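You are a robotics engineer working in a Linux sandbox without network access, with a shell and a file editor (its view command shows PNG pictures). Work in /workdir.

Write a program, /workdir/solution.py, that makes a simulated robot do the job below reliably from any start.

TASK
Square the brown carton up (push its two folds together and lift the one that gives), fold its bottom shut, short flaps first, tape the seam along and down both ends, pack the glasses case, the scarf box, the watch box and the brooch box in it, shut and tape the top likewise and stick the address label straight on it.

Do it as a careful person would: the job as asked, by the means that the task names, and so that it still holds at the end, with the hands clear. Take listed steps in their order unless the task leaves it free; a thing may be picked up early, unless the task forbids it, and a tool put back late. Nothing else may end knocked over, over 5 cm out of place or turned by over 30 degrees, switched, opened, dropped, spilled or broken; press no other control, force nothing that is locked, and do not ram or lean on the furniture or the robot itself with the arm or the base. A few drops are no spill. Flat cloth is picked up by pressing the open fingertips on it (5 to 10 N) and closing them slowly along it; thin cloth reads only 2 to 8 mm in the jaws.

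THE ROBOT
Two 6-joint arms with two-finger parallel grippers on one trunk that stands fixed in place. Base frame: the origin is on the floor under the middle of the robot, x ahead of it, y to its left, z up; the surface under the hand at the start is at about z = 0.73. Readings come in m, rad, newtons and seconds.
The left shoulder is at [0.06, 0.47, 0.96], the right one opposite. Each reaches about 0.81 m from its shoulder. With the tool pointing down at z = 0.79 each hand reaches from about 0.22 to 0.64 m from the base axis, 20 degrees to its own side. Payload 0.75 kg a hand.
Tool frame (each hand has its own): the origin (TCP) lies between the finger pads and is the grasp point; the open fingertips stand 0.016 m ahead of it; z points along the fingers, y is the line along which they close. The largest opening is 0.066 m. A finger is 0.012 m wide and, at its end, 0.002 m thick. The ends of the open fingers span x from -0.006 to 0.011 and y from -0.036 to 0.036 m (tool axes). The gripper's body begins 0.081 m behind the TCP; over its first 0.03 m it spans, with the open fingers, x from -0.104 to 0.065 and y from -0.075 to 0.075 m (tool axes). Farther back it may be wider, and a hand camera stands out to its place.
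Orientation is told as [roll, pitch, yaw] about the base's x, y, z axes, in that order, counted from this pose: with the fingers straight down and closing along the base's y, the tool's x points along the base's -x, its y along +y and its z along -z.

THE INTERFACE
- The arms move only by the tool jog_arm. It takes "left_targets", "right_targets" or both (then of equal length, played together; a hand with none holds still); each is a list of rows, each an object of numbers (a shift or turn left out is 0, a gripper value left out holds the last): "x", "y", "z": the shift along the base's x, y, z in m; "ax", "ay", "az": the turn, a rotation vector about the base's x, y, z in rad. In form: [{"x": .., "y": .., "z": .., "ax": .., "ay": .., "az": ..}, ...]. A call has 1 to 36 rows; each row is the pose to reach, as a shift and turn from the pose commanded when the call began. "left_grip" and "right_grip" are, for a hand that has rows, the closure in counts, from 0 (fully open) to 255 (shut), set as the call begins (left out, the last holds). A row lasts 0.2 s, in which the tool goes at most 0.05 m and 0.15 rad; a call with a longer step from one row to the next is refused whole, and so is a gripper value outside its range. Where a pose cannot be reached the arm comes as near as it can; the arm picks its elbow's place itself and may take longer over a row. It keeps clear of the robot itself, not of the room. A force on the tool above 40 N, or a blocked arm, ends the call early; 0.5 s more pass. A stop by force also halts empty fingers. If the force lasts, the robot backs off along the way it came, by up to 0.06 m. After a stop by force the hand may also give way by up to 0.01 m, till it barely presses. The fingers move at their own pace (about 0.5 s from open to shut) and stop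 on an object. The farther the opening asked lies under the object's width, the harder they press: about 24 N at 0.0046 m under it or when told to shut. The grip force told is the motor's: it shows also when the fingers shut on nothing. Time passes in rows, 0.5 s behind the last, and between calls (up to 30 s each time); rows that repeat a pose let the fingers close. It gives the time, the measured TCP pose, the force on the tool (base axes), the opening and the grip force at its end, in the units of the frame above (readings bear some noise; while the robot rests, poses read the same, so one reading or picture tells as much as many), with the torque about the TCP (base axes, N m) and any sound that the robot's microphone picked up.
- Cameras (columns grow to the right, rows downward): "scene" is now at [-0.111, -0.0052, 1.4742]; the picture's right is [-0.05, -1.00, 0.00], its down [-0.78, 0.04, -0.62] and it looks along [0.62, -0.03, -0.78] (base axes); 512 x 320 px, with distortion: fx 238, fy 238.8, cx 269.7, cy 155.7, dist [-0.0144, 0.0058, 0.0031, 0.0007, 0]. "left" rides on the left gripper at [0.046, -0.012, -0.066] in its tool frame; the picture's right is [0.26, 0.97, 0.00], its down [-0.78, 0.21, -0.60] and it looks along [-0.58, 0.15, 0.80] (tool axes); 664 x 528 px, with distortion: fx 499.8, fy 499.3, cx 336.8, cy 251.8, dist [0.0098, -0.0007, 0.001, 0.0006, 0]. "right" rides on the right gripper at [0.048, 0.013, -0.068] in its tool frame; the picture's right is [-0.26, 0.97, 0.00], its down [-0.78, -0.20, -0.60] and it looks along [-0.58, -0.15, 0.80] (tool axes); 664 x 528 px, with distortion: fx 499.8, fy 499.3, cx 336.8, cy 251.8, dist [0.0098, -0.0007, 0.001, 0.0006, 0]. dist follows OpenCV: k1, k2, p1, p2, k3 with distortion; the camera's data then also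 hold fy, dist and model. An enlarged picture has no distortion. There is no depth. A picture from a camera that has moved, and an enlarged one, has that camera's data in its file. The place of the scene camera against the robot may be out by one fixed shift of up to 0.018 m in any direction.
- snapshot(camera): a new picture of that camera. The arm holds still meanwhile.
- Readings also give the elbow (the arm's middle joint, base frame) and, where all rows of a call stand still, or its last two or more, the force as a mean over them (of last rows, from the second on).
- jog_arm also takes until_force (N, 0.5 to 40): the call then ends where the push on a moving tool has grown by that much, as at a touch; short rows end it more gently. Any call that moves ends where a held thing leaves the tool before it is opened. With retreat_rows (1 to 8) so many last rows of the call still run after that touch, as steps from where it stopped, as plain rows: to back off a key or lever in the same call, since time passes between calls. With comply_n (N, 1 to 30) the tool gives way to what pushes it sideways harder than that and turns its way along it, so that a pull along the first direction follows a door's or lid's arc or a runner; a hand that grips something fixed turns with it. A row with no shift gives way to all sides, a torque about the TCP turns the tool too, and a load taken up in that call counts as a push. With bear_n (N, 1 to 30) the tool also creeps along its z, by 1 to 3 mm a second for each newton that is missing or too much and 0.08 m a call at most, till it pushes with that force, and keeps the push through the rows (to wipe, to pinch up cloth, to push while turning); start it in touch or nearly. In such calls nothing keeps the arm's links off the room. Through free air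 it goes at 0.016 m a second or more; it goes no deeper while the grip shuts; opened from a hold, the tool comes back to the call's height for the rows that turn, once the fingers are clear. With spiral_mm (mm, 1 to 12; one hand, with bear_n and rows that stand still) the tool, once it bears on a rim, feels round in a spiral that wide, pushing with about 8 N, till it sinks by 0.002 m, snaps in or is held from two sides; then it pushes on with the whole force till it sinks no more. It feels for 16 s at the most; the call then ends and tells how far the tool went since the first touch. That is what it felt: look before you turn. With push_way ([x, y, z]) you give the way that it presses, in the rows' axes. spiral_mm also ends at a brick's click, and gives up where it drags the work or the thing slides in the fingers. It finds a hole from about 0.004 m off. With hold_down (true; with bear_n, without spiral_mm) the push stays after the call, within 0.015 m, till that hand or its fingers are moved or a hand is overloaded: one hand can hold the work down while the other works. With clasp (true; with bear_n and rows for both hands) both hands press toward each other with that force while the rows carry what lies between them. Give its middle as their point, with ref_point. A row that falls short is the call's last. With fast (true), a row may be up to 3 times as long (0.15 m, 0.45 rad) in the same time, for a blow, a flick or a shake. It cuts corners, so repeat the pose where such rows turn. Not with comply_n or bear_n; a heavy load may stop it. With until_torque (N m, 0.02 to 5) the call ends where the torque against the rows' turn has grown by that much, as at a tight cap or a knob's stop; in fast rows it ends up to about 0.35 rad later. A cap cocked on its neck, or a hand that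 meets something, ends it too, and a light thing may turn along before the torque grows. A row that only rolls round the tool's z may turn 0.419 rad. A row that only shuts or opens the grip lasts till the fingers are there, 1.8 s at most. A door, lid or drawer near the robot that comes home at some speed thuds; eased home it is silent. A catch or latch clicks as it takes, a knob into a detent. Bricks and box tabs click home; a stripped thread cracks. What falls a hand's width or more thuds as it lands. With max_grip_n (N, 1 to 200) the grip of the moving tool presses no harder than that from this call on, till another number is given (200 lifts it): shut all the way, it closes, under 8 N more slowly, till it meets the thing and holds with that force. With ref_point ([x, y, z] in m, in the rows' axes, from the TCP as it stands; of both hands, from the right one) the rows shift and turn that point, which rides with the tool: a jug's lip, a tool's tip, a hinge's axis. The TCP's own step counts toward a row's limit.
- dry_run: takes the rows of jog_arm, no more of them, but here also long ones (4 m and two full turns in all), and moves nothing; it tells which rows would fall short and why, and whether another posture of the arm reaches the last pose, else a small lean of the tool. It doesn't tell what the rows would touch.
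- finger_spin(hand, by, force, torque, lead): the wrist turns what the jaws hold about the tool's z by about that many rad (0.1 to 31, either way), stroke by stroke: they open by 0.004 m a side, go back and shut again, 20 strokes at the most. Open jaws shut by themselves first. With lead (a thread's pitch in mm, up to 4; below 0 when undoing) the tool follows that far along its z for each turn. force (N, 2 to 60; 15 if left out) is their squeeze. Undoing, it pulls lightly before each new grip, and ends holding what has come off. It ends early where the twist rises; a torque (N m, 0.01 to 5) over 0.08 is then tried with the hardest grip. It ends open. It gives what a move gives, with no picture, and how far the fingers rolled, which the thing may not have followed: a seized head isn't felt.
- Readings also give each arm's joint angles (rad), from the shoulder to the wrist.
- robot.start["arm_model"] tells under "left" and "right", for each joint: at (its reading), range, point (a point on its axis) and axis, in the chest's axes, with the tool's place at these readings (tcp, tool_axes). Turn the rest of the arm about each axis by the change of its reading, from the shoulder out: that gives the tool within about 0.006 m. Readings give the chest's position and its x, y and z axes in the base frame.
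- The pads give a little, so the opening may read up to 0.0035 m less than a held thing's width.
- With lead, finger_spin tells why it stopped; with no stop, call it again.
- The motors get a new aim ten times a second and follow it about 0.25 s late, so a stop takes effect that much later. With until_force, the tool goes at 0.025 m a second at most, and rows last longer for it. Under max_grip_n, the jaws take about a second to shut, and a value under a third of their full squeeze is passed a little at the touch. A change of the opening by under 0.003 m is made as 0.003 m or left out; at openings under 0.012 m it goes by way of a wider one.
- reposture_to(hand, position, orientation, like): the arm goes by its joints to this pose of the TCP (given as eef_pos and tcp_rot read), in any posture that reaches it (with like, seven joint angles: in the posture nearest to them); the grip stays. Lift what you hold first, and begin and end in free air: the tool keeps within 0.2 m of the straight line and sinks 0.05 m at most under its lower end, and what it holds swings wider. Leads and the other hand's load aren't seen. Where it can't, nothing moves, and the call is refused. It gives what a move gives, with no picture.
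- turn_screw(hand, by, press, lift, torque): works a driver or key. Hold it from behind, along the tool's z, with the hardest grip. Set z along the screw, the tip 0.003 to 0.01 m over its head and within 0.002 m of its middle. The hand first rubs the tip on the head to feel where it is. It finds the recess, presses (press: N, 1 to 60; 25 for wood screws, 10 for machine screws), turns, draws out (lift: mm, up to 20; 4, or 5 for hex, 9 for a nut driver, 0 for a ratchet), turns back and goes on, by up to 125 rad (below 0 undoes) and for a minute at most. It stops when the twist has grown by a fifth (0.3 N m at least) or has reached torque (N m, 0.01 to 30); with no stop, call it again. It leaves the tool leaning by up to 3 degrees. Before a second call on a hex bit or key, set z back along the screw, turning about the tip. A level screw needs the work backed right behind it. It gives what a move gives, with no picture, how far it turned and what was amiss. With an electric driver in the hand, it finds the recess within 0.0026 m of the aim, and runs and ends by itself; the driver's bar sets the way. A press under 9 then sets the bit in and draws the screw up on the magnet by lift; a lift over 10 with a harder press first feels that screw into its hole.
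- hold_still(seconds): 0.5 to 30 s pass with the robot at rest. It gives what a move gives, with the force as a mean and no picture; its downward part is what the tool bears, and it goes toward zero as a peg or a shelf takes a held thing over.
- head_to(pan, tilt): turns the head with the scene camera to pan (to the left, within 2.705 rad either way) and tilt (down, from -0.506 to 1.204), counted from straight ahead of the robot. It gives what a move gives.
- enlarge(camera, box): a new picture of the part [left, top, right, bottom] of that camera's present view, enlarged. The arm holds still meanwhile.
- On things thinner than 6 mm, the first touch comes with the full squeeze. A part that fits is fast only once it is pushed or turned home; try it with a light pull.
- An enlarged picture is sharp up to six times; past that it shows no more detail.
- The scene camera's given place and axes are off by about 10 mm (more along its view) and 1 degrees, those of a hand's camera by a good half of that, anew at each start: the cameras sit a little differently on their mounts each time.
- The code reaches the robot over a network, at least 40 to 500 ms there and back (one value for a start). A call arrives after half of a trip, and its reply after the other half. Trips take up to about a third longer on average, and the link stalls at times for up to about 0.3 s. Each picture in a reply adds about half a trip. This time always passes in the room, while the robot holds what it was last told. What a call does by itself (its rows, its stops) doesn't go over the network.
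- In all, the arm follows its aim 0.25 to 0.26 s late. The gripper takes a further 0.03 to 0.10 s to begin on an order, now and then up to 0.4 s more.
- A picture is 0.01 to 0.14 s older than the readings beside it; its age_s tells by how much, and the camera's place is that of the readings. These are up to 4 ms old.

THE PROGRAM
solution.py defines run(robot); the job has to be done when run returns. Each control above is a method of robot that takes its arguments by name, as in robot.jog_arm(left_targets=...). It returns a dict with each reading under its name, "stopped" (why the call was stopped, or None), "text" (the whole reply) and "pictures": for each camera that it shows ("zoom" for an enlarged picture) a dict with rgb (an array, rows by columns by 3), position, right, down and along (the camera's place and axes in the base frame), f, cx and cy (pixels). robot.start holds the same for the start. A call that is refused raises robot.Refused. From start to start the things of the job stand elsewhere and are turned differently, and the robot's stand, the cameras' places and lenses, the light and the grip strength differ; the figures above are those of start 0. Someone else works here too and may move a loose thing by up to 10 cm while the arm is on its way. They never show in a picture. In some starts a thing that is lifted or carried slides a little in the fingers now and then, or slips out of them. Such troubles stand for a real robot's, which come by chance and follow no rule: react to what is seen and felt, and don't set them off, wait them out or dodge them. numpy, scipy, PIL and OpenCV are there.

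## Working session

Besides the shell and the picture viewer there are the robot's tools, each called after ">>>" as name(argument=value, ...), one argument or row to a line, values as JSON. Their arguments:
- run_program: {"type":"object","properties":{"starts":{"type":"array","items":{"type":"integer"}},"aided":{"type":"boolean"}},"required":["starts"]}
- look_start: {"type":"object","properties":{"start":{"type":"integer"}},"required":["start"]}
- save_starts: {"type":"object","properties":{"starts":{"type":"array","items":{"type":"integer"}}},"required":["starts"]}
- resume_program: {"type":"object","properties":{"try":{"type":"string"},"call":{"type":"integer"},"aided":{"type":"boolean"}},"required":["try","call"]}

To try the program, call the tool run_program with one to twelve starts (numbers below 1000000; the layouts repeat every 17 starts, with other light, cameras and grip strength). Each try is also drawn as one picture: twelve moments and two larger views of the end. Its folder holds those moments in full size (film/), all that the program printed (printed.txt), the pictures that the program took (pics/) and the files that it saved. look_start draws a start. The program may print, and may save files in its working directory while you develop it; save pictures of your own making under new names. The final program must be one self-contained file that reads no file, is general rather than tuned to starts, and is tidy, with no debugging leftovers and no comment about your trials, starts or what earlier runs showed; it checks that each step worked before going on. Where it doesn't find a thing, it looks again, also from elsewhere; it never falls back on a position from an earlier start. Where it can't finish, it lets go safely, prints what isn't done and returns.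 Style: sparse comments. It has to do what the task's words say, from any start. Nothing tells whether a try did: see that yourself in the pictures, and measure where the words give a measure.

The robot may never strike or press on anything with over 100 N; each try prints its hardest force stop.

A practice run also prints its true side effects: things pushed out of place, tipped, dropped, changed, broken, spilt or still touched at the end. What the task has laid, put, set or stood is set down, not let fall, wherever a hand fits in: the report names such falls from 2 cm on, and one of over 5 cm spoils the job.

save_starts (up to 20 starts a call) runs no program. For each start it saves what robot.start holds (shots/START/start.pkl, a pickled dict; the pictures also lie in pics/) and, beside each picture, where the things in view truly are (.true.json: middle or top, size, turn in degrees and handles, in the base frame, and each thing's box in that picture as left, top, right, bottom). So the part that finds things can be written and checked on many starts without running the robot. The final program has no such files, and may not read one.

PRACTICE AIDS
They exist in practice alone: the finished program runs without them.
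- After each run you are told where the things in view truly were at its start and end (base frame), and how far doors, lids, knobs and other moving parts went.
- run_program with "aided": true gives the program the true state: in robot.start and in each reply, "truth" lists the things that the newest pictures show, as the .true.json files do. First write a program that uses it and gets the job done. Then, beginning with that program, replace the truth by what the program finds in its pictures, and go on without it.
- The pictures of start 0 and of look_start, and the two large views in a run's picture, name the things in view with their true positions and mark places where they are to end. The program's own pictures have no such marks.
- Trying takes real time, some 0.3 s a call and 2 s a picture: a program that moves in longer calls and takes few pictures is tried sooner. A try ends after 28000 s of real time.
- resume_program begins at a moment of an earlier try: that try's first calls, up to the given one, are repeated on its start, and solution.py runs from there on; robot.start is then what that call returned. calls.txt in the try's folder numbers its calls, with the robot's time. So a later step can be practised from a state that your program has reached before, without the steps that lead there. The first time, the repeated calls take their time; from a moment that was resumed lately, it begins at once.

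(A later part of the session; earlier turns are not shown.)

```bash
cd /workdir; cat src/40_seeing.py src/45_things.py
```

```text
# Seeing: a thing is a set of convex parts, and it is where their outline covers most of its colour

# log(red / green) and log(blue / green), counted from those of the table
TINTS = {"table": (0, 0), "carton": (0.1, -0.12), "tape": (0.31, -0.68), "red": (0.9, 0.1), "white": (-0.13, 0.21),
         "glasses case": (-0.86, 0.18), "scarf box": (0.02, -0.69), "watch box": (-0.36, 0.61), "brooch box": (0.19, 0.28)}


def tint(rgb):
    r, g, b = np.moveaxis(np.log(rgb.astype(np.float32) + 4), -1, 0)
    return np.stack([r - g, b - g, np.maximum(np.maximum(r, g), b)], -1)


def table_tint(views):
    """The table is the palest of the large warm areas."""
    grid = plane(vec(0.3, -0.6, TABLE), X * 0.006, Y * 0.006, 65, 170)
    t = np.vstack([tint(v.sample(grid)[v.sees(grid)]) for v in views])
    t = t[(abs(t[:, 0] - 0.18) < 0.2) & (abs(t[:, 0] - t[:, 1] - 0.5) < 0.3) & (t[:, 2] > 4.3)]
    warmth = t[:, 0] - t[:, 1]
    mode = np.percentile(warmth, 25)
    for _ in range(6):
        near = abs(warmth - mode) < 0.07
        mode = np.median(warmth[near])
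    return np.median(t[near], 0)


def evidence(rig, view, colours, against=None):
    """For each pixel: 1 for these colours, -1 for those against them and 0 for the rest, the robot and the floor."""
    if view.shares is None:
        t = tint(cv2.GaussianBlur(view.rgb, (0, 0), 0.7)) - rig.table_tint[view.name]
        d = np.linalg.norm(t[:, :, None, :2] - vec(list(TINTS.values())).astype(np.float32), axis=-1)
        shares = np.exp((d.min(-1, keepdims=True) - d) / 0.04)
        shares /= shares.sum(-1, keepdims=True)
        # Grain and shade leave this mix of the two tints alone, so it tells card from table.
        card = 0.5 + 0.5 * np.tanh((cv2.GaussianBlur(t[..., 0] + 0.45 * t[..., 1], (0, 0), 1) - 0.023) / 0.011)
        shares[..., :2] = shares[..., :2].sum(-1, keepdims=True) * np.dstack([1 - card, card])
        grey = (d[..., list(TINTS).index("white")] < 0.25) & (t[..., 2] < -0.6)
        dark = cv2.dilate((grey | (t[..., 2] < -1.5)).astype(np.uint8), np.ones((3, 3), np.uint8))
        view.shares = dict(zip(TINTS, np.moveaxis(shares * (1 - dark[..., None]), -1, 0)))
        for pale in ("table", "white"):
            view.shares[pale] *= np.clip((t[..., 2] + 0.8) / 0.25, 0, 1)
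    against = [c for c in TINTS if c not in colours] if against is None else against
    found = sum(view.shares[c] for c in colours) - sum(view.shares[c] for c in against)
    if "carton" in colours:
        x = np.linspace(rig.edge + 0.002, rig.edge - 0.15, 2)
        found[outline(view, [vec([(a, b, TABLE) for a in x for b in (-0.7, 0.4)])]) > 0] = 0
    return found.astype(np.float32)


def outline(view, parts):
    mask = np.zeros(view.rgb.shape[:2], np.uint8)
    uv = np.round(view.pixel(np.vstack(parts)) * 16).astype(np.int32)
    for points in np.split(uv, np.cumsum([len(p) for p in parts])[:-1]):
        cv2.fillConvexPoly(mask, cv2.convexHull(points), 1, shift=4)
    return mask


def fit(layers, start, spread, rounds=18, stay=0.0):
    """Layers are (view, evidence, shape). Gives the shapes' parameters that cover most evidence."""
    def worth(x):
        parts = {shape: shape(x) for _, _, shape in layers}
        total = 0.0
        for view, found, shape in layers:
            total += cv2.sumElems(cv2.copyTo(found, outline(view, parts[shape])))[0] * view.weight
        return total - stay * (((x - start) / spread) ** 2).sum()

    start, spread, rng = vec(start), vec(spread), np.random.default_rng(0)
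    mean, scatter = start, np.eye(len(start))
    weights = np.log(12.5 / np.arange(1, 13)) / np.log(12.5 / np.arange(1, 13)).sum()
    for _ in range(rounds):
        steps = rng.standard_normal((20 + len(start), len(start))) @ np.linalg.cholesky(scatter).T
        steps = np.vstack([steps, -steps])
        best = steps[np.argsort([-worth(mean + s * spread) for s in steps])[:12]]
        mean, scatter = mean + weights @ best * spread, 0.35 * scatter + 0.65 * (best.T * weights) @ best
    return mean


def likeness(view, found, parts):
    """How well an outline and the evidence agree, from 0 to 1, and which share of the outline is in view."""
    inside = outline(view, parts)
    reach = 2 * int(np.sqrt(inside.sum()) * 0.08 + 2) + 1
    ring = cv2.dilate(inside, np.ones((reach, reach), np.uint8)) > inside
    hit, miss, spill = found[inside > 0].clip(0).sum(), -found[inside > 0].clip(None, 0).sum(), found[ring].clip(0).sum()
    return hit / (hit + miss + spill + 1), (hit + miss) / (inside.sum() + 1) * view.sees(np.vstack(parts), 0).mean()


def edge_match(view, found, parts):
    """Which share of an outline has the colour just inside and not just outside, and which share of it can be judged."""
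    pixels = view.focal[0] / norm(np.vstack(parts).mean(0) - view.place)
    inside = outline(view, parts)
    depth = (cv2.distanceTransform(inside, cv2.DIST_L2, 3) - cv2.distanceTransform(1 - inside, cv2.DIST_L2, 3)) / pixels
    votes = (found * np.sign(depth))[(abs(depth) > 0.003) & (abs(depth) < 0.012)]
    return votes.clip(0).sum() / (abs(votes).sum() + 1), abs(votes).sum() / (len(votes) + 1) * view.sees(np.vstack(parts), 0).mean()


def patches(view, found, height, least):
    """The middles, at this height, of the patches of a colour that are at least so many square metres large."""
    mask = cv2.morphologyEx((found > 0.3).astype(np.uint8), cv2.MORPH_OPEN, np.ones((3, 3), np.uint8))
    _, _, stats, middles = cv2.connectedComponentsWithStats(mask)
    out = []
    for area, uv in sorted(zip(stats[1:, 4], middles[1:].tolist()), reverse=True):
        ray = view.axes @ np.r_[(uv - view.middle) / view.focal, 1]
        depth = (height - view.place[2]) / ray[2]
        if depth > 0 and area * (depth / view.focal[0]) ** 2 > least:
            out.append(view.place + ray * depth)
    return out


def prism(corners, *offsets):
    return np.vstack([vec(corners) + o for o in offsets])


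def slab(middle, yaw, length, width, low, high):
    corners = [middle[:2] + (heading(yaw) * a * length + heading(yaw + np.pi / 2) * b * width)[:2] / 2 for a in (-1, 1) for b in (-1, 1)]
    return prism(np.c_[corners, np.zeros(4)], Z * low, Z * high)


def table_edge(rig, view):
    """How near the table comes, as far as it is seen."""
    grid = plane(vec(0.15, -0.55, TABLE), X * 0.002, Y * 0.01, 130, 100)
    bright = tint(view.rgb)[..., 2] - rig.table_tint[view.name][2] > -0.45
    bare = view.sample(grid, evidence(rig, view, ["table"]) * bright) > 0.3
    share = (bare & view.sees(grid)).sum(1) / np.maximum(view.sees(grid).sum(1), 1)
    return 0.15 + 0.002 * np.argmax(share > 0.3)


# The things of the job

LONG, SHORT, WALL, FLAP, BOARD = 0.24, 0.17, 0.101, 0.085, 0.0035
SIZES = {"glasses case": (0.145, 0.05, 0.036), "scarf box": (0.125, 0.052, 0.03),
         "watch box": (0.066, 0.054, 0.04), "brooch box": (0.05, 0.05, 0.028), "address label": (0.114, 0.076, 0.075)}
ITEMS = list(SIZES)[:4]
CARTON = "carton", "flaps"
FLAT, SQUARE = rad(2), rad(90)
CORNERS = vec([(a, b, c) for a in (-1, 1) for b in (-1, 1) for c in (-1, 1)])
RING = vec([heading(a) for a in np.arange(24) * np.pi / 12])


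def rounded(half, radius):
    return np.vstack([CORNERS * (half - radius * cut) for cut in (*(1 - np.eye(3)), *(0.3 + 0.7 * np.eye(3)))])


class Sleeve:
    """The carton lying on its front wall: that wall's middle, the bearing of its left fold and how far it is opened."""

    name = "carton"

    def __init__(self, middle, yaw, angle):
        self.middle, self.yaw, self.angle = vec(middle[0], middle[1], TABLE), yaw, angle
        self.left, self.axis = heading(yaw), heading(yaw - np.pi / 2)
        self.rise = SHORT * (Z * np.sin(angle) - self.left * np.cos(angle))
        self.centre = self.middle + self.rise / 2 + Z * BOARD

    def parts(self):
        low = [self.middle + self.left * s * (LONG / 2 + BOARD * np.sin(self.angle)) for s in (-1, 1)]
        return [prism(low + [p + self.rise + Z * 2 * BOARD for p in low], *[self.axis * s * (WALL / 2 + FLAP) for s in (-1, 1)])]

    def blocks(self):
        half = (LONG + abs(self.rise @ self.left)) / 2 + BOARD
        return dict.fromkeys(CARTON, block(self.centre, self.yaw, half, WALL / 2 + FLAP, TABLE + self.rise[2] + 2 * BOARD))

    def skin(self):
        """Points on its end walls and along its upper ridge."""
        return vec([self.middle + self.left * a * LONG / 2 + self.rise * t + self.axis * s * (WALL / 2 + FLAP) + Z * BOARD
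                    for s in np.linspace(-1, 1, 10) for a, t in [(a, t) for a in (-1, 1) for t in (0, 0.2, 0.4, 0.7, 1)] + [(0, 0), (0, 1)]])


class Box:
    """The carton standing with an end up: middle, bearing of its long side and height of its rim.

    Its flaps, ahead, left, behind and right, are bent inward by so many degrees."""

    name = "carton"

    def __init__(self, middle, yaw, rim, flaps=(0, 0, 0, 0)):
        self.middle, self.yaw, self.rim, self.flaps = vec(middle[0], middle[1], 0), yaw, rim, vec(flaps)
        self.along, self.across = heading(yaw), heading(yaw + np.pi / 2)

    def at(self, along, across, up=0.0):
        return self.middle + self.along * along + self.across * across + Z * (self.rim + up)

    def near_yaw(self, yaw):
        halves = int(round((yaw - self.yaw) / np.pi))
        return Box(self.middle, self.yaw + halves * np.pi, self.rim, np.roll(self.flaps, 2 * halves))

    def bent(self, short, long):
        return Box(self.middle, self.yaw, self.rim, (short, long, short, long))

    def parts(self):
        parts = [slab(self.middle, self.yaw, LONG + 2 * BOARD, SHORT + 2 * BOARD, TABLE, self.rim)]
        for k, a in enumerate(rad(self.flaps)):
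            out, side = heading(self.yaw + k * np.pi / 2), heading(self.yaw + (k + 1) * np.pi / 2)
            depth, width = ((LONG, SHORT), (SHORT, LONG))[k % 2]
            hinge = self.at(0, 0, 0.004 * (k % 2 - 1)) + out * depth / 2
            edge = prism([hinge + side * s * (width / 2 - 0.002) for s in (-1, 1)], 0, BOARD * (out * np.cos(a) + Z * np.sin(a)))
            parts.append(prism(edge, 0, FLAP * (Z * np.cos(a) - out * np.sin(a))))
        return parts

    def blocks(self):
        a = rad(self.flaps)
        tops, out = FLAP * np.cos(np.clip(a, -1, np.pi / 2)) + 0.005, FLAP * np.sin(np.clip(-a, 0, 1)) + 0.005
        return {"carton": block(self.middle, self.yaw, LONG / 2 + out[::2].max(), SHORT / 2 + 0.005, self.rim + tops.max()),
                "flaps": block(self.middle, self.yaw, LONG / 2 + 0.005, SHORT / 2 + out[1::2].max(), self.rim + tops[1::2].max())}


class Item:
    """A thing that lies on the table with its long side along yaw; for the label, on its feeder."""

    def __init__(self, name, middle, yaw, size=None):
        self.name, self.middle, self.yaw, self.size = name, vec(middle[0], middle[1], TABLE), yaw, size or SIZES[name]
        self.length, self.width, self.height = self.size
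        self.period = np.pi / 2 if self.length == self.width else np.pi

    def moved(self, middle, yaw):
        return Item(self.name, middle, yaw, self.size)

    def skin(self):
        spots = vec([(u * self.length / 2, v * self.width / 2, 0.01) for u in np.linspace(-1, 1, 9) for v in (-1, 0, 1)])
        return self.middle + spots @ rz(self.yaw).T

    def parts(self, grow=0.0):
        half = vec(self.length, self.width, self.height * (self.name in ITEMS)) / 2 + grow
        points = rounded(half, 0.012) if self.name == "glasses case" else CORNERS * half
        return [self.middle + Z * (self.height - half[2] + grow) + points @ rz(self.yaw).T]

    def block(self, grow=0.0):
        return block(self.middle, self.yaw, self.length / 2 + grow, self.width / 2 + grow, TABLE + self.height + grow)

    def blocks(self):
        if self.name in ITEMS:
            return {self.name: self.block()}
        return {self.name: self.block(0.004), "feeder": block(self.middle + heading(self.yaw) * 0.026, self.yaw, 0.06, 0.06, TABLE + self.height)}


# The tape gun's axes: u from handle to roller, v toward the roll, w along the roller; its origin is in the roller.

ROLLER = 0.0125
GUN_ROLL = prism(vec(-0.106, 0.061, 0) + 0.052 * RING, Z * 0.0245, -Z * 0.0245)
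GUN_ROLLER = prism(ROLLER * RING[::2], Z * 0.024, -Z * 0.024)
GUN_HUB = vec(-0.106, 0.061, 0.024) + 0.0365 * RING
GUN_HANDLE = vec(-0.231, 0.037, 0) + rounded(vec(0.064, 0.011, 0.016), 0.004)


class Gun:
    """The tape gun lying on its side."""

    name = "tape gun"

    def __init__(self, origin, yaw):
        self.origin, self.yaw = vec(origin[0], origin[1], TABLE + 0.029), yaw
        self.middle = self.origin + rz(yaw) @ vec(-0.17, 0.045, 0)

    def parts(self, *which):
        return [self.origin + p @ rz(self.yaw).T for p in which or (GUN_ROLL, GUN_HANDLE)]

    def blocks(self):
        return {name: block(self.origin + rz(self.yaw) @ vec(u, v, 0), self.yaw + a, du, dv, TABLE + top) for name, u, v, a, du, dv, top in
                (("roll", -0.106, 0.061, 0, 0.053, 0.036, 0.058), ("roll's sides", -0.106, 0.061, 0, 0.036, 0.053, 0.058),
                 ("nose", -0.03, 0.022, -0.5, 0.05, 0.022, 0.058), ("handle", -0.231, 0.037, 0, 0.064, 0.012, 0.046))}


def carton_evidence(rig, view):
    return evidence(rig, view, ["carton"], ["table", "white"])


def spot_sleeve(rig, view, angles):
    """Fits the lying carton, flat or beginning at these angles, and takes the best fit."""
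    def build(x):
        return Sleeve(x, x[2], max(x[3], FLAT) if angle > FLAT else FLAT)

    found, best, score = carton_evidence(rig, view), None, 0.84
    for angle in angles:
        for p in patches(view, found, TABLE + SHORT / 2 * np.sin(angle), 0.015)[:1]:
            sleeve = build(fit([(view, found, lambda x: build(x).parts())],
                               (p[0], p[1] + SHORT / 2 * np.cos(angle), np.pi / 2, angle), (0.02, 0.02, 0.25, 0.25), 26))
            match, seen = edge_match(view, found, sleeve.parts())
            if match > score and seen > 0.3:
                best, score = sleeve, match + 0.01
        if score > 0.975:
            break
    return best


def spot_box(rig, views, guess, free):
    """Fits the carton's place and the free flaps, first near the guess and then farther off."""
    def build(x):
        flaps = guess.flaps.copy()
        flaps[free] = x[3:]
        return Box(x, x[2], guess.rim, flaps)

    def shape(x):
        return build(x).parts()

    layers = [(view, carton_evidence(rig, view), shape) for view in views]
    x = np.r_[guess.middle[:2], guess.yaw, guess.flaps[free]]
    for reach in (0.008, 0.03, 0.008):
        x = fit(layers, x, np.r_[reach, reach, reach * 6, np.full(len(free), 8)], 18 + 2 * len(free), stay=8)
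        if min(edge_match(*layers[0][:2], shape(x)) - vec(0.83, 0.3)) > 0:
            return build(x)
    return None


def item_evidence(rig, view, name):
    """The item's colour, with the print on it filled in."""
    if name in ITEMS:
        found = evidence(rig, view, [name], ["table", "carton", "white"])
    else:
        bright = tint(view.rgb)[..., 2] > rig.table_tint[view.name][2] - 0.25
        found = np.where((evidence(rig, view, ["white"]) > 0) & bright, 1, -1).astype(np.float32)
    size = 2 * int(0.004 * view.focal[0] / (view.place[2] - TABLE)) + 3
    own = (found > 0.3).astype(np.uint8)
    return np.where(cv2.morphologyEx(own, cv2.MORPH_CLOSE, np.ones((size, size), np.uint8)) > own, np.float32(1), found)


def fit_item(view, found, guess, reach=0.005, stay=0.0):
    """The item, how well it fits and how much of it is seen, and by how much its size seems off."""
    def shape(x):
        return guess.moved(x, x[2]).parts(x[3])

    x = fit([(view, found, shape)], (*guess.middle[:2], guess.yaw, 0), (reach, reach, 24 * reach, 0.001), stay=stay)
    return guess.moved(x, x[2]), likeness(view, found, shape(x)), abs(x[3])


def spot_item(rig, view, name):
    """Finds the best fit among the patches of the item's colour; failing a good one, also for the item on its side."""
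    found, (length, width, height) = item_evidence(rig, view, name), SIZES[name]
    best, score = None, 0.8
    for size in [(length, width, height), (length, height, width)][:1 + (name in ITEMS)]:
        for p in patches(view, found, TABLE + size[2] * (0.7 if name in ITEMS else 1), length * width * 0.3)[:6]:
            guess = max((Item(name, p, a, size) for a in np.arange(-8, 8) * np.pi / 16),
                        key=lambda i: (found * outline(view, i.parts())).sum())
            item, (alike, seen), misfit = fit_item(view, found, guess)
            middle = outline(view, [slab(item.middle, item.yaw, 0.02, 0.02, TABLE + size[2], TABLE + size[2])]) > 0
            solid = name != "glasses case" or (middle.any() and found[middle].mean() > 0.7)
            if solid and seen > 0.6 and misfit < 0.003 and alike - 20 * misfit > score:
                best, score = item.moved(item.middle, wrap(item.yaw, np.pi)), alike - 20 * misfit
        if score > 0.91:
            break
        score += 0.03
    return best


def gun_layers(rig, view, place):
    return [(view, evidence(rig, view, ["red", "tape"]), lambda x: place(x, GUN_ROLL, GUN_HANDLE)),
            (view, evidence(rig, view, ["red"]), lambda x: place(x, GUN_HUB, GUN_HANDLE))]


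def spot_gun(rig, view, guess=None):
    def build(x):
        return Gun(x[:2] + (rz(x[2]) @ vec(0.17, -0.045, 0))[:2], x[2])

    layers = gun_layers(rig, view, lambda x, *which: build(x).parts(*which))
    if guess:
        starts = [(*guess.middle[:2], guess.yaw)]
    else:
        reds = patches(view, layers[1][1], TABLE + 0.045, 0.001)[:4]
        starts = [(*(a + b)[:2] / 2, bearing(a - b) - 0.19) for a in reds for b in reds if 0.08 < norm(a - b) < 0.17]
    for start in starts:
        x = fit(layers, start, (0.006, 0.006, 0.06))
        if min(min(likeness(v, found, shape(x)) - vec(0.8, 0.3)) for v, found, shape in layers) > 0:
            return build(x)
    return None


def spot_clutter(rig, view, known):
    """Blocks round whatever else is on the table: low things, and the upright leaflets at the back."""
    rest = 1 - cv2.dilate(outline(view, known), np.ones((7, 7), np.uint8))
    bare = evidence(rig, view, ["table", "carton"]) > 0.2
    grid = plane(vec(rig.edge + 0.02, -0.56, TABLE + 0.008), X * 0.004, Y * 0.004, int((0.95 - rig.edge) / 0.004), 280)
    taken = (view.sample(grid, (rest * ~bare).astype(np.uint8)) > 0) & view.sees(grid)
    taken = cv2.morphologyEx(taken.astype(np.uint8), cv2.MORPH_OPEN, np.ones((3, 3), np.uint8))
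    blocks = {}
    for k, contour in enumerate(cv2.findContours(taken, cv2.RETR_EXTERNAL, cv2.CHAIN_APPROX_SIMPLE)[0]):
        (col, row), (width, depth), angle = cv2.minAreaRect(contour)
        tall = contour[:, 0, 1].max() == len(taken) - 1
        if width * depth > 60:
            blocks[f"clutter {k}"] = block(grid[0, 0] + 0.004 * vec(row, col, 0), -rad(angle), depth * 0.002, width * 0.002,
                                           TABLE + (0.26 if tall else 0.028))
    return blocks


def keep(rig, thing):
    rig.blocks.update(thing.blocks())
    rig.things[thing.name] = thing
    return thing


def find_sleeve(rig, point, angles, free=()):
    return keep(rig, rig.search("carton", lambda view: spot_sleeve(rig, view, angles), point, 2.6, free))


def find_box(rig, guess, flaps=(), free=()):
    return keep(rig, rig.search("carton", lambda view: spot_box(rig, [view], guess, list(flaps)), guess.at(0, 0, -0.03), 2.4, free))


def find_item(rig, name, point=vec(0.43, 0.13, TABLE), free=()):
    rough = rig.search(name, lambda view: spot_item(rig, view, name), point, 3, free)
    return keep(rig, spot_item(rig, rig.zoom(rough.middle + Z * rough.height, 6), name) or rough)


def find_gun(rig, point=vec(0.45, -0.55, TABLE), free=()):
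    return keep(rig, rig.search("tape gun", lambda view: spot_gun(rig, view), point, 3.2, free))


def review_items(rig):
    """Brings the places of the items that still lie on the table up to date, as far as they are in view."""
    view = rig.zoom(vec(0.45, 0.1, TABLE), 2.8)
    for name in set(ITEMS) & set(rig.things):
        keep(rig, spot_item(rig, view, name) or rig.things[name])


def apart(a, b):
    """How far a thing's outline has moved."""
    return norm(a.middle - b.middle) + 0.08 * abs(wrap(a.yaw - b.yaw, np.pi))


def approach(thing, hover, find, within=0.006):
    """Brings the hands over a thing and looks again, until it is still where they are."""
    hover(thing)
    for _ in range(4):
        before, thing = thing, find(thing)
        hover(thing)
        if apart(before, thing) < within:
            return thing
    raise Failed("the thing does not stay where it is seen")


def take_stock(rig):
    """Calibrates the arms and cameras, and finds everything on the table."""
    views, spots = [], None
    for shift in (0, 0.12):
        views += survey(rig, shift)
        spots = calibrate(rig, views)
        if spots is not None:
            break
    else:
        raise Failed("the cameras do not agree on what they see")
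    rig.table_tint = {name: table_tint([v for v in views if v.name == name]) for name in rig.askew}
    view = rig.zoom(vec(0.45, -0.02, TABLE), 1.7)
    rig.edge = table_edge(rig, view)
    sleeve = find_sleeve(rig, vec(0.43, -0.22, TABLE), (FLAT, SQUARE), HANDS)
    things = [rig.search(name, lambda v: spot_item(rig, v, name), vec(0.45, 0.13, TABLE), 2.8, HANDS) for name in SIZES]
    logo = block(sleeve.middle - sleeve.left * SHORT, sleeve.yaw, 0.075, 0.03, TABLE + 0.0135)
    level(rig, views + [view], spots, [logo] + [t.block() for t in things])
    things = [keep(rig, t) for t in things] + [find_sleeve(rig, sleeve.centre, (FLAT, SQUARE), HANDS), find_gun(rig, free=HANDS)]
    feeder = rig.blocks["feeder"]
    known = [p for t in things for p in t.parts()] + [slab(feeder, feeder[2], 0.125, 0.125, TABLE, feeder[5])]
    rig.blocks.update(spot_clutter(rig, view, known))
    del rig.blocks["unseen"], rig.blocks["back"]
```

```bash
cd /workdir; cat src/70_pack.py src/80_label.py; cat dev/job.py dev/env.py
```

```text
# Packing

SLOTS = {"glasses case": (-0.035, 0.034), "scarf box": (-0.042, -0.034), "watch box": (0.07, -0.034), "brooch box": (0.078, 0.034)}
ITEM_GRIP = 8
FLOOR = TABLE + 2 * BOARD


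def item_grasp(item, turned, tilt):
    """The hand on an item, leaning by tilt toward its camera's side."""
    R = rz(item.yaw + turned + np.pi) @ DOWN @ ry(tilt)
    return item.middle + Z * (item.height - 0.012) - 0.008 * R[:, 2], R


def fits(hand, pose, blocks, margin=0.004):
    """Whether the hand can come straight down to this pose."""
    return min(slack(hand, (pose[0] + Z * up, pose[1])) for up in (0, 0.07)) > 0.06 and clearance(hand, pose, blocks) > margin


def holds(item, blocks, hands=HANDS, tilts=sorted(range(-40, 35, 5), key=abs), margin=0.004):
    return ((hand, (turned, rad(tilt))) for tilt in tilts for turned in np.arange(0, 2 * np.pi, item.period) for hand in hands
            if fits(hand, item_grasp(item, turned, rad(tilt)), blocks, margin))


def packing_hold(item, blocks, margin=0.004):
    return next(holds(item, blocks, ["right"], (0, 10, 20)[::1 if item.length > 0.1 else -1], margin), None)


def relay(rig, item):
    """A hand, its hold and a free place for the item, from where the right hand can pack it."""
    blocks = rig.others("table", item.name)
    grips = list(holds(item, blocks))
    places = [item.moved((x, y), a) for x in np.arange(rig.edge + 0.035, 0.47, 0.02) for y in np.arange(-0.02, 0.17, 0.02)
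              for a in np.arange(8) * np.pi / 8] if grips else []
    places.sort(key=lambda p: norm((p.middle - vec(rig.edge + 0.07, 0.06, TABLE)) * (1, 0.7, 0)))
    for place in places:
        if place.skin()[:, 0].min() > rig.edge - 0.015 and gap_to_blocks(place.skin(), 0.016, blocks) > 0 and packing_hold(place, blocks, 0.01):
            for (hand, hold), flip in itertools.product(grips, (0, np.pi)):
                if fits(hand, item_grasp(place, hold[0] + flip, hold[1]), blocks, 0.006):
                    return hand, hold, item.moved(place.middle, place.yaw + flip)
    return None


def dragging(item, turned, tilt, move, share=0.0, up=0.0):
    """Both fingertips on an item's top, toward its trailing side, so that it does not tip."""
    point = item.middle + move * share - unit(move) * 0.007 + Z * (item.height + up)
    return tip_at(point, rz(item.yaw + turned + np.pi / 2) @ DOWN @ ry(tilt))


def freeing(rig, items):
    """An item, a hand, its hold and a short drag after which the item can be taken."""
    for (far, margin), item in itertools.product(((0.03, 0.01), (0.05, 0.01), (0.08, 0.008), (0.12, 0.005), (0.05, 0.004)), items):
        blocks, skin = rig.others("table", item.name), item.skin()
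        for move in sorted(RING * far, key=lambda m: m[0] + 0.3 * m[1]):
            gaps = [gap_to_blocks(skin + move * t, 0, blocks) for t in np.linspace(0, 1, 6)]
            if min(gaps) > min(gaps[0], 0.004) - 0.002 and item.middle[0] + move[0] > rig.edge + 0.04 \
                    and any(holds(item.moved(item.middle + move, item.yaw), blocks, margin=margin)):
                for tilt, turned, hand in itertools.product(rad((0, 10, -10, 15, -15, 20, -20)), (0, np.pi), HANDS):
                    if all(fits(hand, dragging(item, turned, tilt, move, t), blocks, 0.002) for t in (0, 1)):
                        return item, hand, (turned, tilt, move)
    return None


def hover_over(rig, hand, item, pose, opening):
    """Brings the hand over an item. Gives the item as the hand's camera sees it, if it is still there."""
    rig.park(HANDS[1 - HANDS.index(hand)])
    rig.go(hand, (pose[0] + Z * 0.06, pose[1]), grip=opening)
    view = rig.look(hand)
    found = item_evidence(rig, view, item.name)
    seen = fit_item(view, found, item, 0.003, stay=40)[0]
    print("   hover", ((seen.middle - item.middle)[:2] * 1000).round(1), np.degrees(seen.yaw - item.yaw).round(1), vec(edge_match(view, found, seen.parts())).round(2))
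    if min(edge_match(view, found, seen.parts()) - vec(0.85, 0.1)) < 0:
        seen = find_item(rig, item.name, item.middle, [hand])
        seen = seen.moved(seen.middle, item.yaw + wrap(seen.yaw - item.yaw, item.period))
    return seen if apart(seen, item) < 0.008 else None


def drag_free(rig, item, hand, hold):
    def tips(share, up=0.0, press=0.0):
        p, R = dragging(item, *hold, share, up)
        return pressing(hand, (p, R), (unit(hold[2]) * 0.4 * share - Z) * press, p + 0.016 * R[:, 2])

    if hover_over(rig, hand, item, tips(0), item.length * 0.45):
        rig.line(hand, tips(0, 0.01), speed=0.02)
        rig.settle(hand)
        rig.line(hand, tips(0), tips(0, 0, 4), tips(1, 0, 4), speed=0.007, rest=2)
        rig.note("dragged")
        rig.line(hand, tips(1), tips(1, 0.06), speed=0.012)


def corners_in_hand(item, hold):
    p, R = item_grasp(item, *hold)
    return (slab(item.middle, item.yaw, item.length, item.width, TABLE, TABLE + item.height) - p) @ R


def slot_pose(box, item, hold):
    """The hand leans away from the walls: the long things go to the near end and the small ones to the far end."""
    along, across = SLOTS[item.name]
    small = along > 0
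    R = turn(box.along * rad(12) * np.sign(across)) @ rz(box.yaw + np.pi * small) @ DOWN @ ry(max(hold[1], rad(21) * small))
    corners = corners_in_hand(item, hold) @ R.T
    point = box.at(along, across) - corners.mean(0)
    return vec(point[0], point[1], FLOOR + 0.004 - corners[:, 2].min()), R


def holding(rig, hand):
    return len(rig.load[hand]) > 0 and rig.width(hand) > 0.012


def take(rig, hand, item, hold):
    """Tells whether the item is in the hand."""
    item = hover_over(rig, hand, item, item_grasp(item, *hold), FULL)
    if not item:
        return False
    p, R = item_grasp(item, *hold)
    rig.line(hand, (p + Z * 0.03, R), speed=0.02)
    rig.settle(hand, within=0.0015)
    rig.line(hand, (p, R), speed=0.01, rest=1)
    rig.note("touch")
    if rig.pose(hand)[0][2] > p[2] + 0.007 or abs(rig.grip(hand, 0, rest=8, max_grip_n=ITEM_GRIP) - item.width) > 0.007:
        rig.grip(hand, FULL)
        rig.line(hand, (p + Z * 0.07, R), speed=0.02)
        return False
    corners = corners_in_hand(item, hold)
    rig.load[hand] = [np.c_[[corners[[0, 1, 4, 5]].mean(0), corners.mean(0), corners[[2, 3, 6, 7]].mean(0)], np.full(3, 0.03)]]
    del rig.blocks[item.name]
    rig.line(hand, (p + Z * 0.07, R), speed=0.015)
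    rig.note("lifted")
    return True


def let_go(rig, hand, item):
    if not holding(rig, hand):
        raise Failed(f"the {item.name} has left the hand")
    rig.grip(hand, min(item.width + 0.009, FULL), rest=3)
    rig.load[hand] = ()


def put_down(rig, hand, place, hold):
    p, R = item_grasp(place, *hold)
    rig.go(hand, (p + Z * 0.07, R), pace=0.7)
    rig.line(hand, (p + Z * 0.015, R), speed=0.015)
    rig.settle(hand)
    rig.line(hand, (p + Z * 0.001, R), speed=0.008)
    let_go(rig, hand, keep(rig, place))
    rig.line(hand, (p + Z * 0.07, R), speed=0.02)


def put_in(rig, item, hold):
    def over(box):
        p, R = slot_pose(box, item, hold)
        inward = box.at(0, 0) - box.at(*(SLOTS[item.name] * vec(0.4, 0.7)))
        return vec(p[0], p[1], box.rim + FLAP + 0.06) + inward, R

    box = approach(rig.things["carton"], lambda b: rig.go("right", over(b), pace=0.7), lambda b: find_box(rig, b))
    (high, _), (p, R) = over(box), slot_pose(box, item, hold)
    rig.line("right", (high - Z * 0.02, R), speed=0.015)
    rig.settle("right")
    rig.line("right", (high - Z * 0.09, R), (p + Z * 0.05, R), speed=0.015)
    rig.settle("right")
    rig.line("right", (p, R), speed=0.008, rest=1)
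    rig.note("in")
    if rig.pose("right")[0][2] > p[2] + 0.015:
        raise Failed(f"the {item.name} does not go down into the carton")
    let_go(rig, "right", item)
    del rig.things[item.name]
    rig.line("right", (p + Z * 0.04, R), (high - Z * 0.09, R), (high, R), speed=0.02)
    rig.note("out")


def carry(rig, item, hand, hold, place=None):
    """Takes an item to a place on the table or into the carton; after a hitch it is tried again or set back."""
    if not take(rig, hand, item, hold):
        return
    for goal in (place, place, item):
        try:
            return put_down(rig, hand, goal, hold) if goal else put_in(rig, item, hold)
        except Failed as trouble:
            if not holding(rig, hand):
                raise
            print("Carrying on:", trouble)
            rig.resync(hand)
            rig.shift(hand, Z * max(0.97 - rig.aim[hand][0][2], 0), speed=0.02)
    raise Failed(f"the {item.name} cannot be set down")


def seen_inside(rig, name):
    box = rig.things["carton"]
    inside = [slab(box.middle, box.yaw, LONG, SHORT, TABLE, box.rim)]
    view = rig.peer("right", box.at(0, 0, -WALL), [box.at(*at) for at in ((0, 0, 0.22), (-0.03, -0.03, 0.22), (0, -0.06, 0.25))])
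    rig.park("right")
    return bool(view and patches(view, item_evidence(rig, view, name) * outline(view, inside), FLOOR + 0.03, 0.0008))


def items_left(rig):
    """Looks for the items that have not been packed. One that has slipped from the hand may lie in the carton."""
    view = rig.zoom(vec(0.43, 0.1, TABLE), 3)
    for name in [n for n in ITEMS if n in rig.things]:
        item = spot_item(rig, view, name)
        if item:
            keep(rig, item)
        elif name not in rig.blocks and seen_inside(rig, name):
            del rig.things[name]
        else:
            find_item(rig, name, rig.things[name].middle, HANDS)
    return sorted((rig.things[n] for n in ITEMS if n in rig.things), key=lambda i: norm(i.middle - vec(rig.edge + 0.04, 0.05, TABLE)))


def pack_next(rig, items):
    """Only the right hand reaches into the carton, so far items are first set nearer, and hemmed ones are first drawn free."""
    for item in items:
        plan = packing_hold(item, rig.others("table", item.name))
        if plan:
            print("pack", item.name, np.degrees(plan[1]))
            return carry(rig, item, *plan)
    for item in items:
        plan = relay(rig, item)
        if plan:
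            print("relay", item.name, plan[0], np.degrees(plan[1]), plan[2].middle, np.degrees(plan[2].yaw))
            carry(rig, item, *plan)
            return rig.park(plan[0])
    plan = freeing(rig, items)
    if plan:
        print("drag", plan[0].name, plan[1], plan[2][2][:2] * 100)
        drag_free(rig, *plan)
        return rig.park(*HANDS)
    box, aside = rig.things["carton"], free_place(rig, 0.39, -0.32, 0, LOW_RIM)
    if apart(box, aside) < 0.03:
        raise Failed("there is no way to take the " + " or the ".join(i.name for i in items))
    print("slide", "aside")
    return slide(rig, box, aside, (-1, 0))


def pack(rig):
    for _ in range(20):
        if not set(ITEMS) & set(rig.things):
            return
        items = items_left(rig)
        if items:
            pack_next(rig, items)
    raise Failed("the items cannot all be taken")


# Labelling

LABEL = "address label"
LABEL_ASIDE = 0.04


def label_pinch(label, skew, back=0.0, up=0.0):
    """The left hand with its jaws over and under the near end of a level label, whose cross axis stays level in them."""
    R = rz(label.yaw) @ ry(rad(28)) @ rz(skew) @ facing(X, Y)
    p, R = tip_at(label.middle - heading(label.yaw) * (label.length / 2 - 0.013 + back) + Z * (label.height + up), R)
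    return p - R[:, 0] * 0.0025, R


def label_place(box):
    return Item(LABEL, box.at(0, LABEL_ASIDE), box.yaw, (*SIZES[LABEL][:2], box.rim + BOARD - TABLE))


def peel_label(rig, skew):
    """Takes the label by its overhanging end and lifts it off its feeder."""
    for up in (-0.002, 0, -0.004):
        label = approach(rig.things[LABEL], lambda seen: rig.go("left", label_pinch(seen, skew, 0.05, 0.005), grip=0.03),
                         lambda seen: find_item(rig, LABEL, seen.middle, ["left"]))
        rig.line("left", label_pinch(label, skew, 0.025, up), speed=0.02)
        rig.settle("left", within=0.001)
        rig.line("left", label_pinch(label, skew, 0, up), speed=0.01, rest=1)
        rig.grip("left", 0, rest=5, max_grip_n=200)
        lshow(rig, "shut")
        rig.line("left", label_pinch(label, skew, 0, 0.03), label_pinch(label, skew, 0.01, 0.1), speed=0.01)
        rig.load["left"] = [vec([(0, -0.03, 0.06, 0.05)])]
        lshow(rig, "up")
        rig.go("left", label_pinch(label_place(rig.things["carton"]), skew, -0.028, 0.1), pace=0.6)
        view = rig.zoom(label.middle, 4)
        if item_evidence(rig, view, LABEL)[outline(view, label.parts()) > 0].mean() < 0:
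            return
        rig.load["left"] = ()
    raise Failed("the label does not come off its feeder")


def stick_label(rig):
    def press(along, up, force=0.0):
        point = place.middle + box.along * along + Z * (place.height + up)
        return pressing("right", tip_at(point, facing(-Z, box.along)), -Z * force, point)

    def lay(back, up):
        return label_pinch(place, skew, back, up)

    label, box = find_item(rig, LABEL, rig.things[LABEL].middle, HANDS), find_box(rig, rig.things["carton"], free=HANDS)
    skew = max(rad(np.arange(-25, 6, 5)), key=lambda s: min(slack("left", label_pinch(at, s, *off)) for at in (label, label_place(box))
                                                            for off in ((0, 0), (0.05, 0), (0, 0.1))))
    print("skew", np.degrees(skew))
    peel_label(rig, skew)
    box = find_box(rig, box)
    place = label_place(box)
    rig.line("left", lay(-0.028, 0.075), speed=0.01)
    rig.settle("left", within=0.001)
    mark(rig, "label hangs")
    rig.peer("right", place.middle + Z * (place.height + 0.04), [box.at(a, c, u) for a, c, u in ((0.16, 0.02, 0.17), (0.14, -0.04, 0.17))])
    lshow(rig, "hangs")
    rig.line("left", lay(-0.026, 0.062), lay(-0.016, 0.045), lay(-0.005, 0.025), lay(0, 0.008), speed=0.005, rest=1)
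    rig.go("right", press(0.04, 0.04), grip=0.045)
    rig.settle("right")
    rig.line("right", press(0.04, 0), press(0.04, 0, 6), speed=0.008, rest=3)
    lshow(rig, "pressed")
    rig.line("left", lay(0, 0.012), grip=0.008, rest=3)
    rig.load["left"] = ()
    rig.line("left", lay(0.03, 0.012), speed=0.005, rest=1)
    rig.line("left", lay(0.05, 0.06), speed=0.02)
    rig.park("left")
    for along in (0.02, 0, -0.02, -0.04):
        rig.line("right", press(along + 0.02, 0.008), press(along, 0.008), press(along, 0), press(along, 0, 6), speed=0.01, rest=2)
    rig.line("right", press(-0.04, 0), press(-0.04, 0.06), speed=0.02)
    rig.park("right")
    lshow(rig, "done")
    place = label_place(find_box(rig, box))
    view = rig.zoom(place.middle + Z * place.height, 5)
    seen, (alike, _), _ = fit_item(view, item_evidence(rig, view, LABEL), place)
    print("label", alike, (seen.middle - place.middle) * 1000, np.degrees(seen.yaw - place.yaw))
    if alike < 0.8 or abs(seen.yaw - place.yaw) > rad(5):
        raise Failed("the label does not lie flat and straight on the carton")
from env import *
import env,traceback
VERBOSE=0
def run(robot,upto=99):
    rig=begin(robot); rig.verbose=VERBOSE; rig.showfit=1; rig.blocks.update(ROOM)
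    for n,t in list(rig.things.items()):
        if n in SIZES and not hasattr(t,'size'): keep(rig,Item(n,t.middle,t.yaw))
    for i,step in enumerate(env.STEPS[:upto]):
        if i<getattr(rig,'stage',0): continue
        t=time.process_time()
        try: step(rig)
        except Failed as e:
            print('FAILED in',step.__name__,e,[f'{f.name}:{f.lineno}' for f in traceback.extract_tb(e.__traceback__)[1:]]); rig.note('failed'); return
        rig.stage=i+1; mark(rig,f'{step.__name__} cpu {time.process_time()-t:.0f}')
"""dev harness: loads src/*.py into this namespace and adds state saving and truth"""
import glob,os,pickle,time,sys
for _f in sorted(glob.glob('/workdir/src/*.py')): exec(compile(open(_f).read(),_f,'exec'))
np.set_printoptions(precision=3,suppress=True,linewidth=170)
deg=np.degrees
class Spy:
    def __init__(s,robot):
        s._r=robot; s.start=robot.start; s.Refused=robot.Refused; s.n=0; s.truth={}; s.fresh={}; s.last=robot.start; s.log=[]; s._take(robot.start)
    def _take(s,r):
        if 'left_eef_pos' in r: s.last=r
        for t in r.get('truth') or []: s.truth[t['name']]=t
        if r.get('truth') and r.get('pictures'): s.fresh={t['name']:t for t in r['truth']}
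    def __getattr__(s,k):
        f=getattr(s._r,k)
        def g(**kw):
            s.n+=1
            try: r=f(**kw)
            except s.Refused as e: print(f'   [{s.n}] REFUSED {k}',str(e)[:200]); raise
            s._take(r)
            extra=[l for l in r['text'].split('\n') if l and not l.startswith(('time','left_','right_','chest','head','left joints','right joints','stops so far','hardest'))]
            if extra and k not in('snapshot','enlarge','head_to'): print(f'   [{s.n}]>>',' | '.join(extra).replace('the force on the tool changed by as much as was asked; the commanded pose now lies on the row\'s line, as far along as the tool got','touch')[:200])
            if r.get('stopped') and 'left_force' in r: print('     F',r['left_force'],r['right_force'],'qL',r['left_joint angles'],'qR',r['right_joint angles'])
            return r
        return g
def _key(r): return vec(r['time'],*r['left_eef_pos'],*r['right_eef_pos'])
def mark(rig,name):
    spy=rig.robot; rig.now=spy.hold_still(seconds=0.5)
    d={k:v for k,v in rig.__dict__.items() if k!='robot'}
    pickle.dump((d,spy.n,spy.truth),open('/workdir/state/%s.pkl'%'_'.join(map(str,_key(rig.now))),'wb')); print(f'MARK {name} call {spy.n} t={rig.now["time"]}')
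def begin(robot,cls=None):
    spy=Spy(robot); cls=cls or Rig
    if robot.start['time']==0: return cls(spy)
    me=_key(robot.start); c=[]
    for f in glob.glob('/workdir/state/*.pkl'):
        d=abs(vec([float(x) for x in os.path.basename(f)[:-4].split('_')])-me)
        if d[1:].max()<0.006 and d[0]<30: c.append((round(d[1:].max()*1000+d[0],1),-os.path.getmtime(f),f))
    d,spy.n,t=pickle.load(open(min(c)[2],'rb')); spy.truth={**t,**spy.truth}; print('resumed, mismatch',min(c)[0])
    rig=cls.__new__(cls); rig.__dict__.update(d); rig.robot=spy; rig.now=robot.start
    rig.rips=getattr(rig,'rips',0)
    if 'drift' not in d:
        rig.drift={h:np.zeros(6) for h in HANDS}; rig.trim={h:np.zeros(6) for h in HANDS}; rig.weight={h:(0.,np.zeros(3)) for h in HANDS}
    return rig
def say(rig,tag='',hs=HANDS):
    for h in hs:
        p,R=rig.pose(h)
        print(f"[{rig.robot.n}] {tag} {h[0]} p={p} e={((p-rig.aim[h][0])*1000).round()} er={deg(rotvec(R@rig.aim[h][1].T)).round()} F={vec(rig.now[h+'_force']).round()} w={rig.width(h)}".replace(". "," ").replace(".]","]").replace("  "," "))
def cframe(rig):
    """carton centre and axes (to left wall, to back wall, to top) from the newest truth"""
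    T={k.replace('brown carton','').strip():v for k,v in rig.robot.fresh.items() if k.startswith('brown carton')}
    M={'':(0,-.0867,0),'back wall':(0,.0867,0),'left wall':(.1218,0,0),'right wall':(-.1218,0,0)}
    a=[];w=[]
    for k,v in M.items():
        if k in T: a.append(v); w.append(T[k]['centre'])
    for s,m in (('front',(0,-.0867,.051)),('back',(0,.0867,.051)),('left',(.1218,0,.047)),('right',(-.1218,0,.047))):
        for e,g in (('top',1),('bottom',-1)):
            k=f'{s} {e} flap'
            if k in T: a.append((m[0],m[1],m[2]*g)); w.append(T[k]['pivot'])
    if len(a)<3: return np.zeros(3),np.eye(3)
    a=vec(a);w=vec(w); R=Rotation.align_vectors(w-w.mean(0),a-a.mean(0))[0].as_matrix()
    return w.mean(0)-R@a.mean(0),R
def cshow(rig,tag=''):
    c,R=cframe(rig); o=[]; F=rig.robot.fresh
    for n in ('left wall','left bottom','right bottom','front bottom','back bottom','left top','right top','front top','back top'):
        t=F.get('brown carton '+n+('' if 'wall' in n else ' flap'))
        if n=='left wall' and not t: t=F.get('brown carton right wall')
        o.append('%.0f'%t['now'] if t else '?')
    print(f'{tag}:',f'c={c} long={R[:,0].round(2)} up={R[:,2].round(2)}' if o[0]=='?' or abs(float(o[0])-90)<15 else '',f'wall {o[0]} B',*o[1:5],'T',*o[5:]); return c,R
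def _note(rig,tag,times=2.2):
    rig.zoom(vec(0.42,-0.17,0.87),times)
    if tag in('touch','lifted','in','dragged'): print(tag,end=' ')
    else: cshow(rig,tag)
    if getattr(rig,'verbose',1): say(rig,'')
    if tag in('touch','lifted','in','out','dragged'):
        h=[h for h in HANDS if norm(rig.aim[h][0]-PARK[h][0])>.05]; say(rig,'',h)
        near=[t for n,t in rig.robot.fresh.items() if n in ITEMS and h and norm(vec(t['centre'])-rig.pose(h[0])[0])<.1]
        if tag in('lifted','in'): print('     ',*[f"{t['name'][:5]} {t['centre']} {t['yaw']} tilt {t['tilt']}" for t in near])
Rig.note=_note
def now(rig,n):
    t=rig.robot.fresh.get('brown carton '+n) or rig.robot.truth.get('brown carton '+n); return t['now']
def gshow(rig,box,tag=''):
    rig.zoom(box.at(0,0,0.03),2.0)
    g=rig.robot.fresh.get('red tape gun')
    o,G=rig.gun; p,R=rig.pose('right'); B=np.c_[box.along,box.across,Z]; t=''
    if g:
        d=unit(vec(g['centre'])-g['handles'][0]); dl=(R@G).T@d
        A=Rotation.align_vectors([d,(R@G)[:,2]],[unit(vec(.0934,.017,0)),Z],[np.inf,1])[0].as_matrix()
        ro=vec(g['handles'][0])+A@vec(.234,-.032,0); c,C=cframe(rig)
        al=C[:,0]*np.sign(C[:,0]@box.along); up=C[:,2]*np.sign(C[2,2]); T=np.c_[al,np.cross(up,al),up]
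        t=f"TRUE {((T.T@(ro-c)-Z*.0505)*1000).round()} twist {deg(np.arctan2(dl[1],dl[0])-np.arctan2(0.017,0.0934)):.1f} droop {-deg(dl[2]):.1f} tilt {g['tilt']} hand {deg(np.arccos(A[2,2])):.0f}"
    print(f"   {tag} n {(B.T@(p+R@o-box.at(0,0))*1000).round()} {t}".replace(". "," ").replace(".]","]"))
def true_feeder(rig):
    l=rig.robot.truth['address label']; a=rad(l['yaw']); f=vec(l['centre'])+heading(a+np.pi/2)*0.026
    return [block(f,a,.06,.059,.805),block(l['centre'],a,.038,.057,.806)]
def ishow(rig):
    for n in SIZES:
        t=rig.robot.fresh.get(n)
        if t: print('   ',n[:5],t['centre'],t['yaw'],t['tilt'],end=';')
    print()
def lshow(rig,tag,cam='left'):
    p,R=rig.pose(cam); rig.zoom(p+R[:,2]*0.05,5); l=rig.robot.fresh.get('address label')
    print(tag,'tip',p+R[:,2]*.016,'w',rig.width('left'),l and (l['centre'],l['yaw'],l['tilt'],l['foot_top_z']))

_search=Rig.search
def _s(rig,what,spot,point,times,free=()):
    n=[0]
    def sp(v):
        n[0]+=1; r=spot(v)
        if not r: print(f'   [{rig.robot.n}] miss {what} #{n[0]}',getattr(env_last,'v',''))
        return r
    r=_search(rig,what,sp,point,times,free)
    if what=='carton' and getattr(rig,'showfit',1) and not rig.gun: print(f'   fit {r.middle[:2]} {deg(r.yaw):.0f}',r.flaps.round() if hasattr(r,'flaps') else round(deg(r.angle)),env_last.v)
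    return r
Rig.search=_s
class env_last: v=''
_likeness=likeness
def likeness(*a):
    r=_likeness(*a); env_last.v=vec(r).round(3); return r
_edge_match=edge_match
def edge_match(*a):
    r=_edge_match(*a); env_last.v=vec(r).round(3); env_last.all.append(env_last.v[0]); return r
env_last.all=[]

def gauge(rig):
    """rigid map truth -> my frame, from items and gun on the table"""
    if not hasattr(rig,'gau'):
        a=[];b=[]
        for n in ITEMS+['address label']:
            t=rig.robot.truth.get(n)
            if t and n in rig.things: a.append(t['centre'][:2]); b.append(rig.things[n].middle[:2])
        t=rig.robot.truth['red tape gun']; g=rig.things['tape gun']
        a+=[t['handles'][0][:2]]*3; b+=[(g.origin+rz(g.yaw)@vec(-.234,.032,0))[:2]]*3
        a=vec(a);b=vec(b);A=a-a.mean(0);B=b-b.mean(0); th=np.arctan2((A[:,0]*B[:,1]-A[:,1]*B[:,0]).sum(),(A*B).sum())
        R=rz(th); rig.gau=R,np.r_[b.mean(0),0]-R@np.r_[a.mean(0),0]
        print('gauge',deg(th).round(2),rig.gau[1],'res',((a@R[:2,:2].T+rig.gau[1][:2]-b)*1000).round().ravel())
    return rig.gau
def fine(rig,tag=''):
    rig.zoom(vec(0.42,-0.17,0.89),3); F=rig.robot.fresh; c,R=cframe(rig)
    print(tag,c[:2],*[f"{n[0]}{F['brown carton '+n]['now']:.1f}" if 'brown carton '+n in F else '?' for n in ('left wall','left bottom flap','right bottom flap','front bottom flap','back bottom flap')],'up',R[:2,2].round(3),
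      *[f"{h[0]} e={((rig.pose(h)[0]-rig.aim[h][0])*1000).round()} F={vec(rig.now[h+'_force']).round()}".replace(". "," ").replace(".]","]") for h in HANDS])
```

```bash
cd /workdir; ls -d runs/* tries/* 2>/dev/null | tail -3; cat dev/log.sh; ls -dt */091_start* 2>/dev/null | head -3
```

```text
runs/093_start0
runs/094_start5
runs/095_start11
#!/bin/bash
# log.sh RUNPREFIX [width]
for d in /workdir/runs/$1*; do echo "== $d"; cut -c1-${2:-220} $(find $d -name log.txt | head -1); done
runs/091_start8
runs/091_start12
runs/091_start9
```

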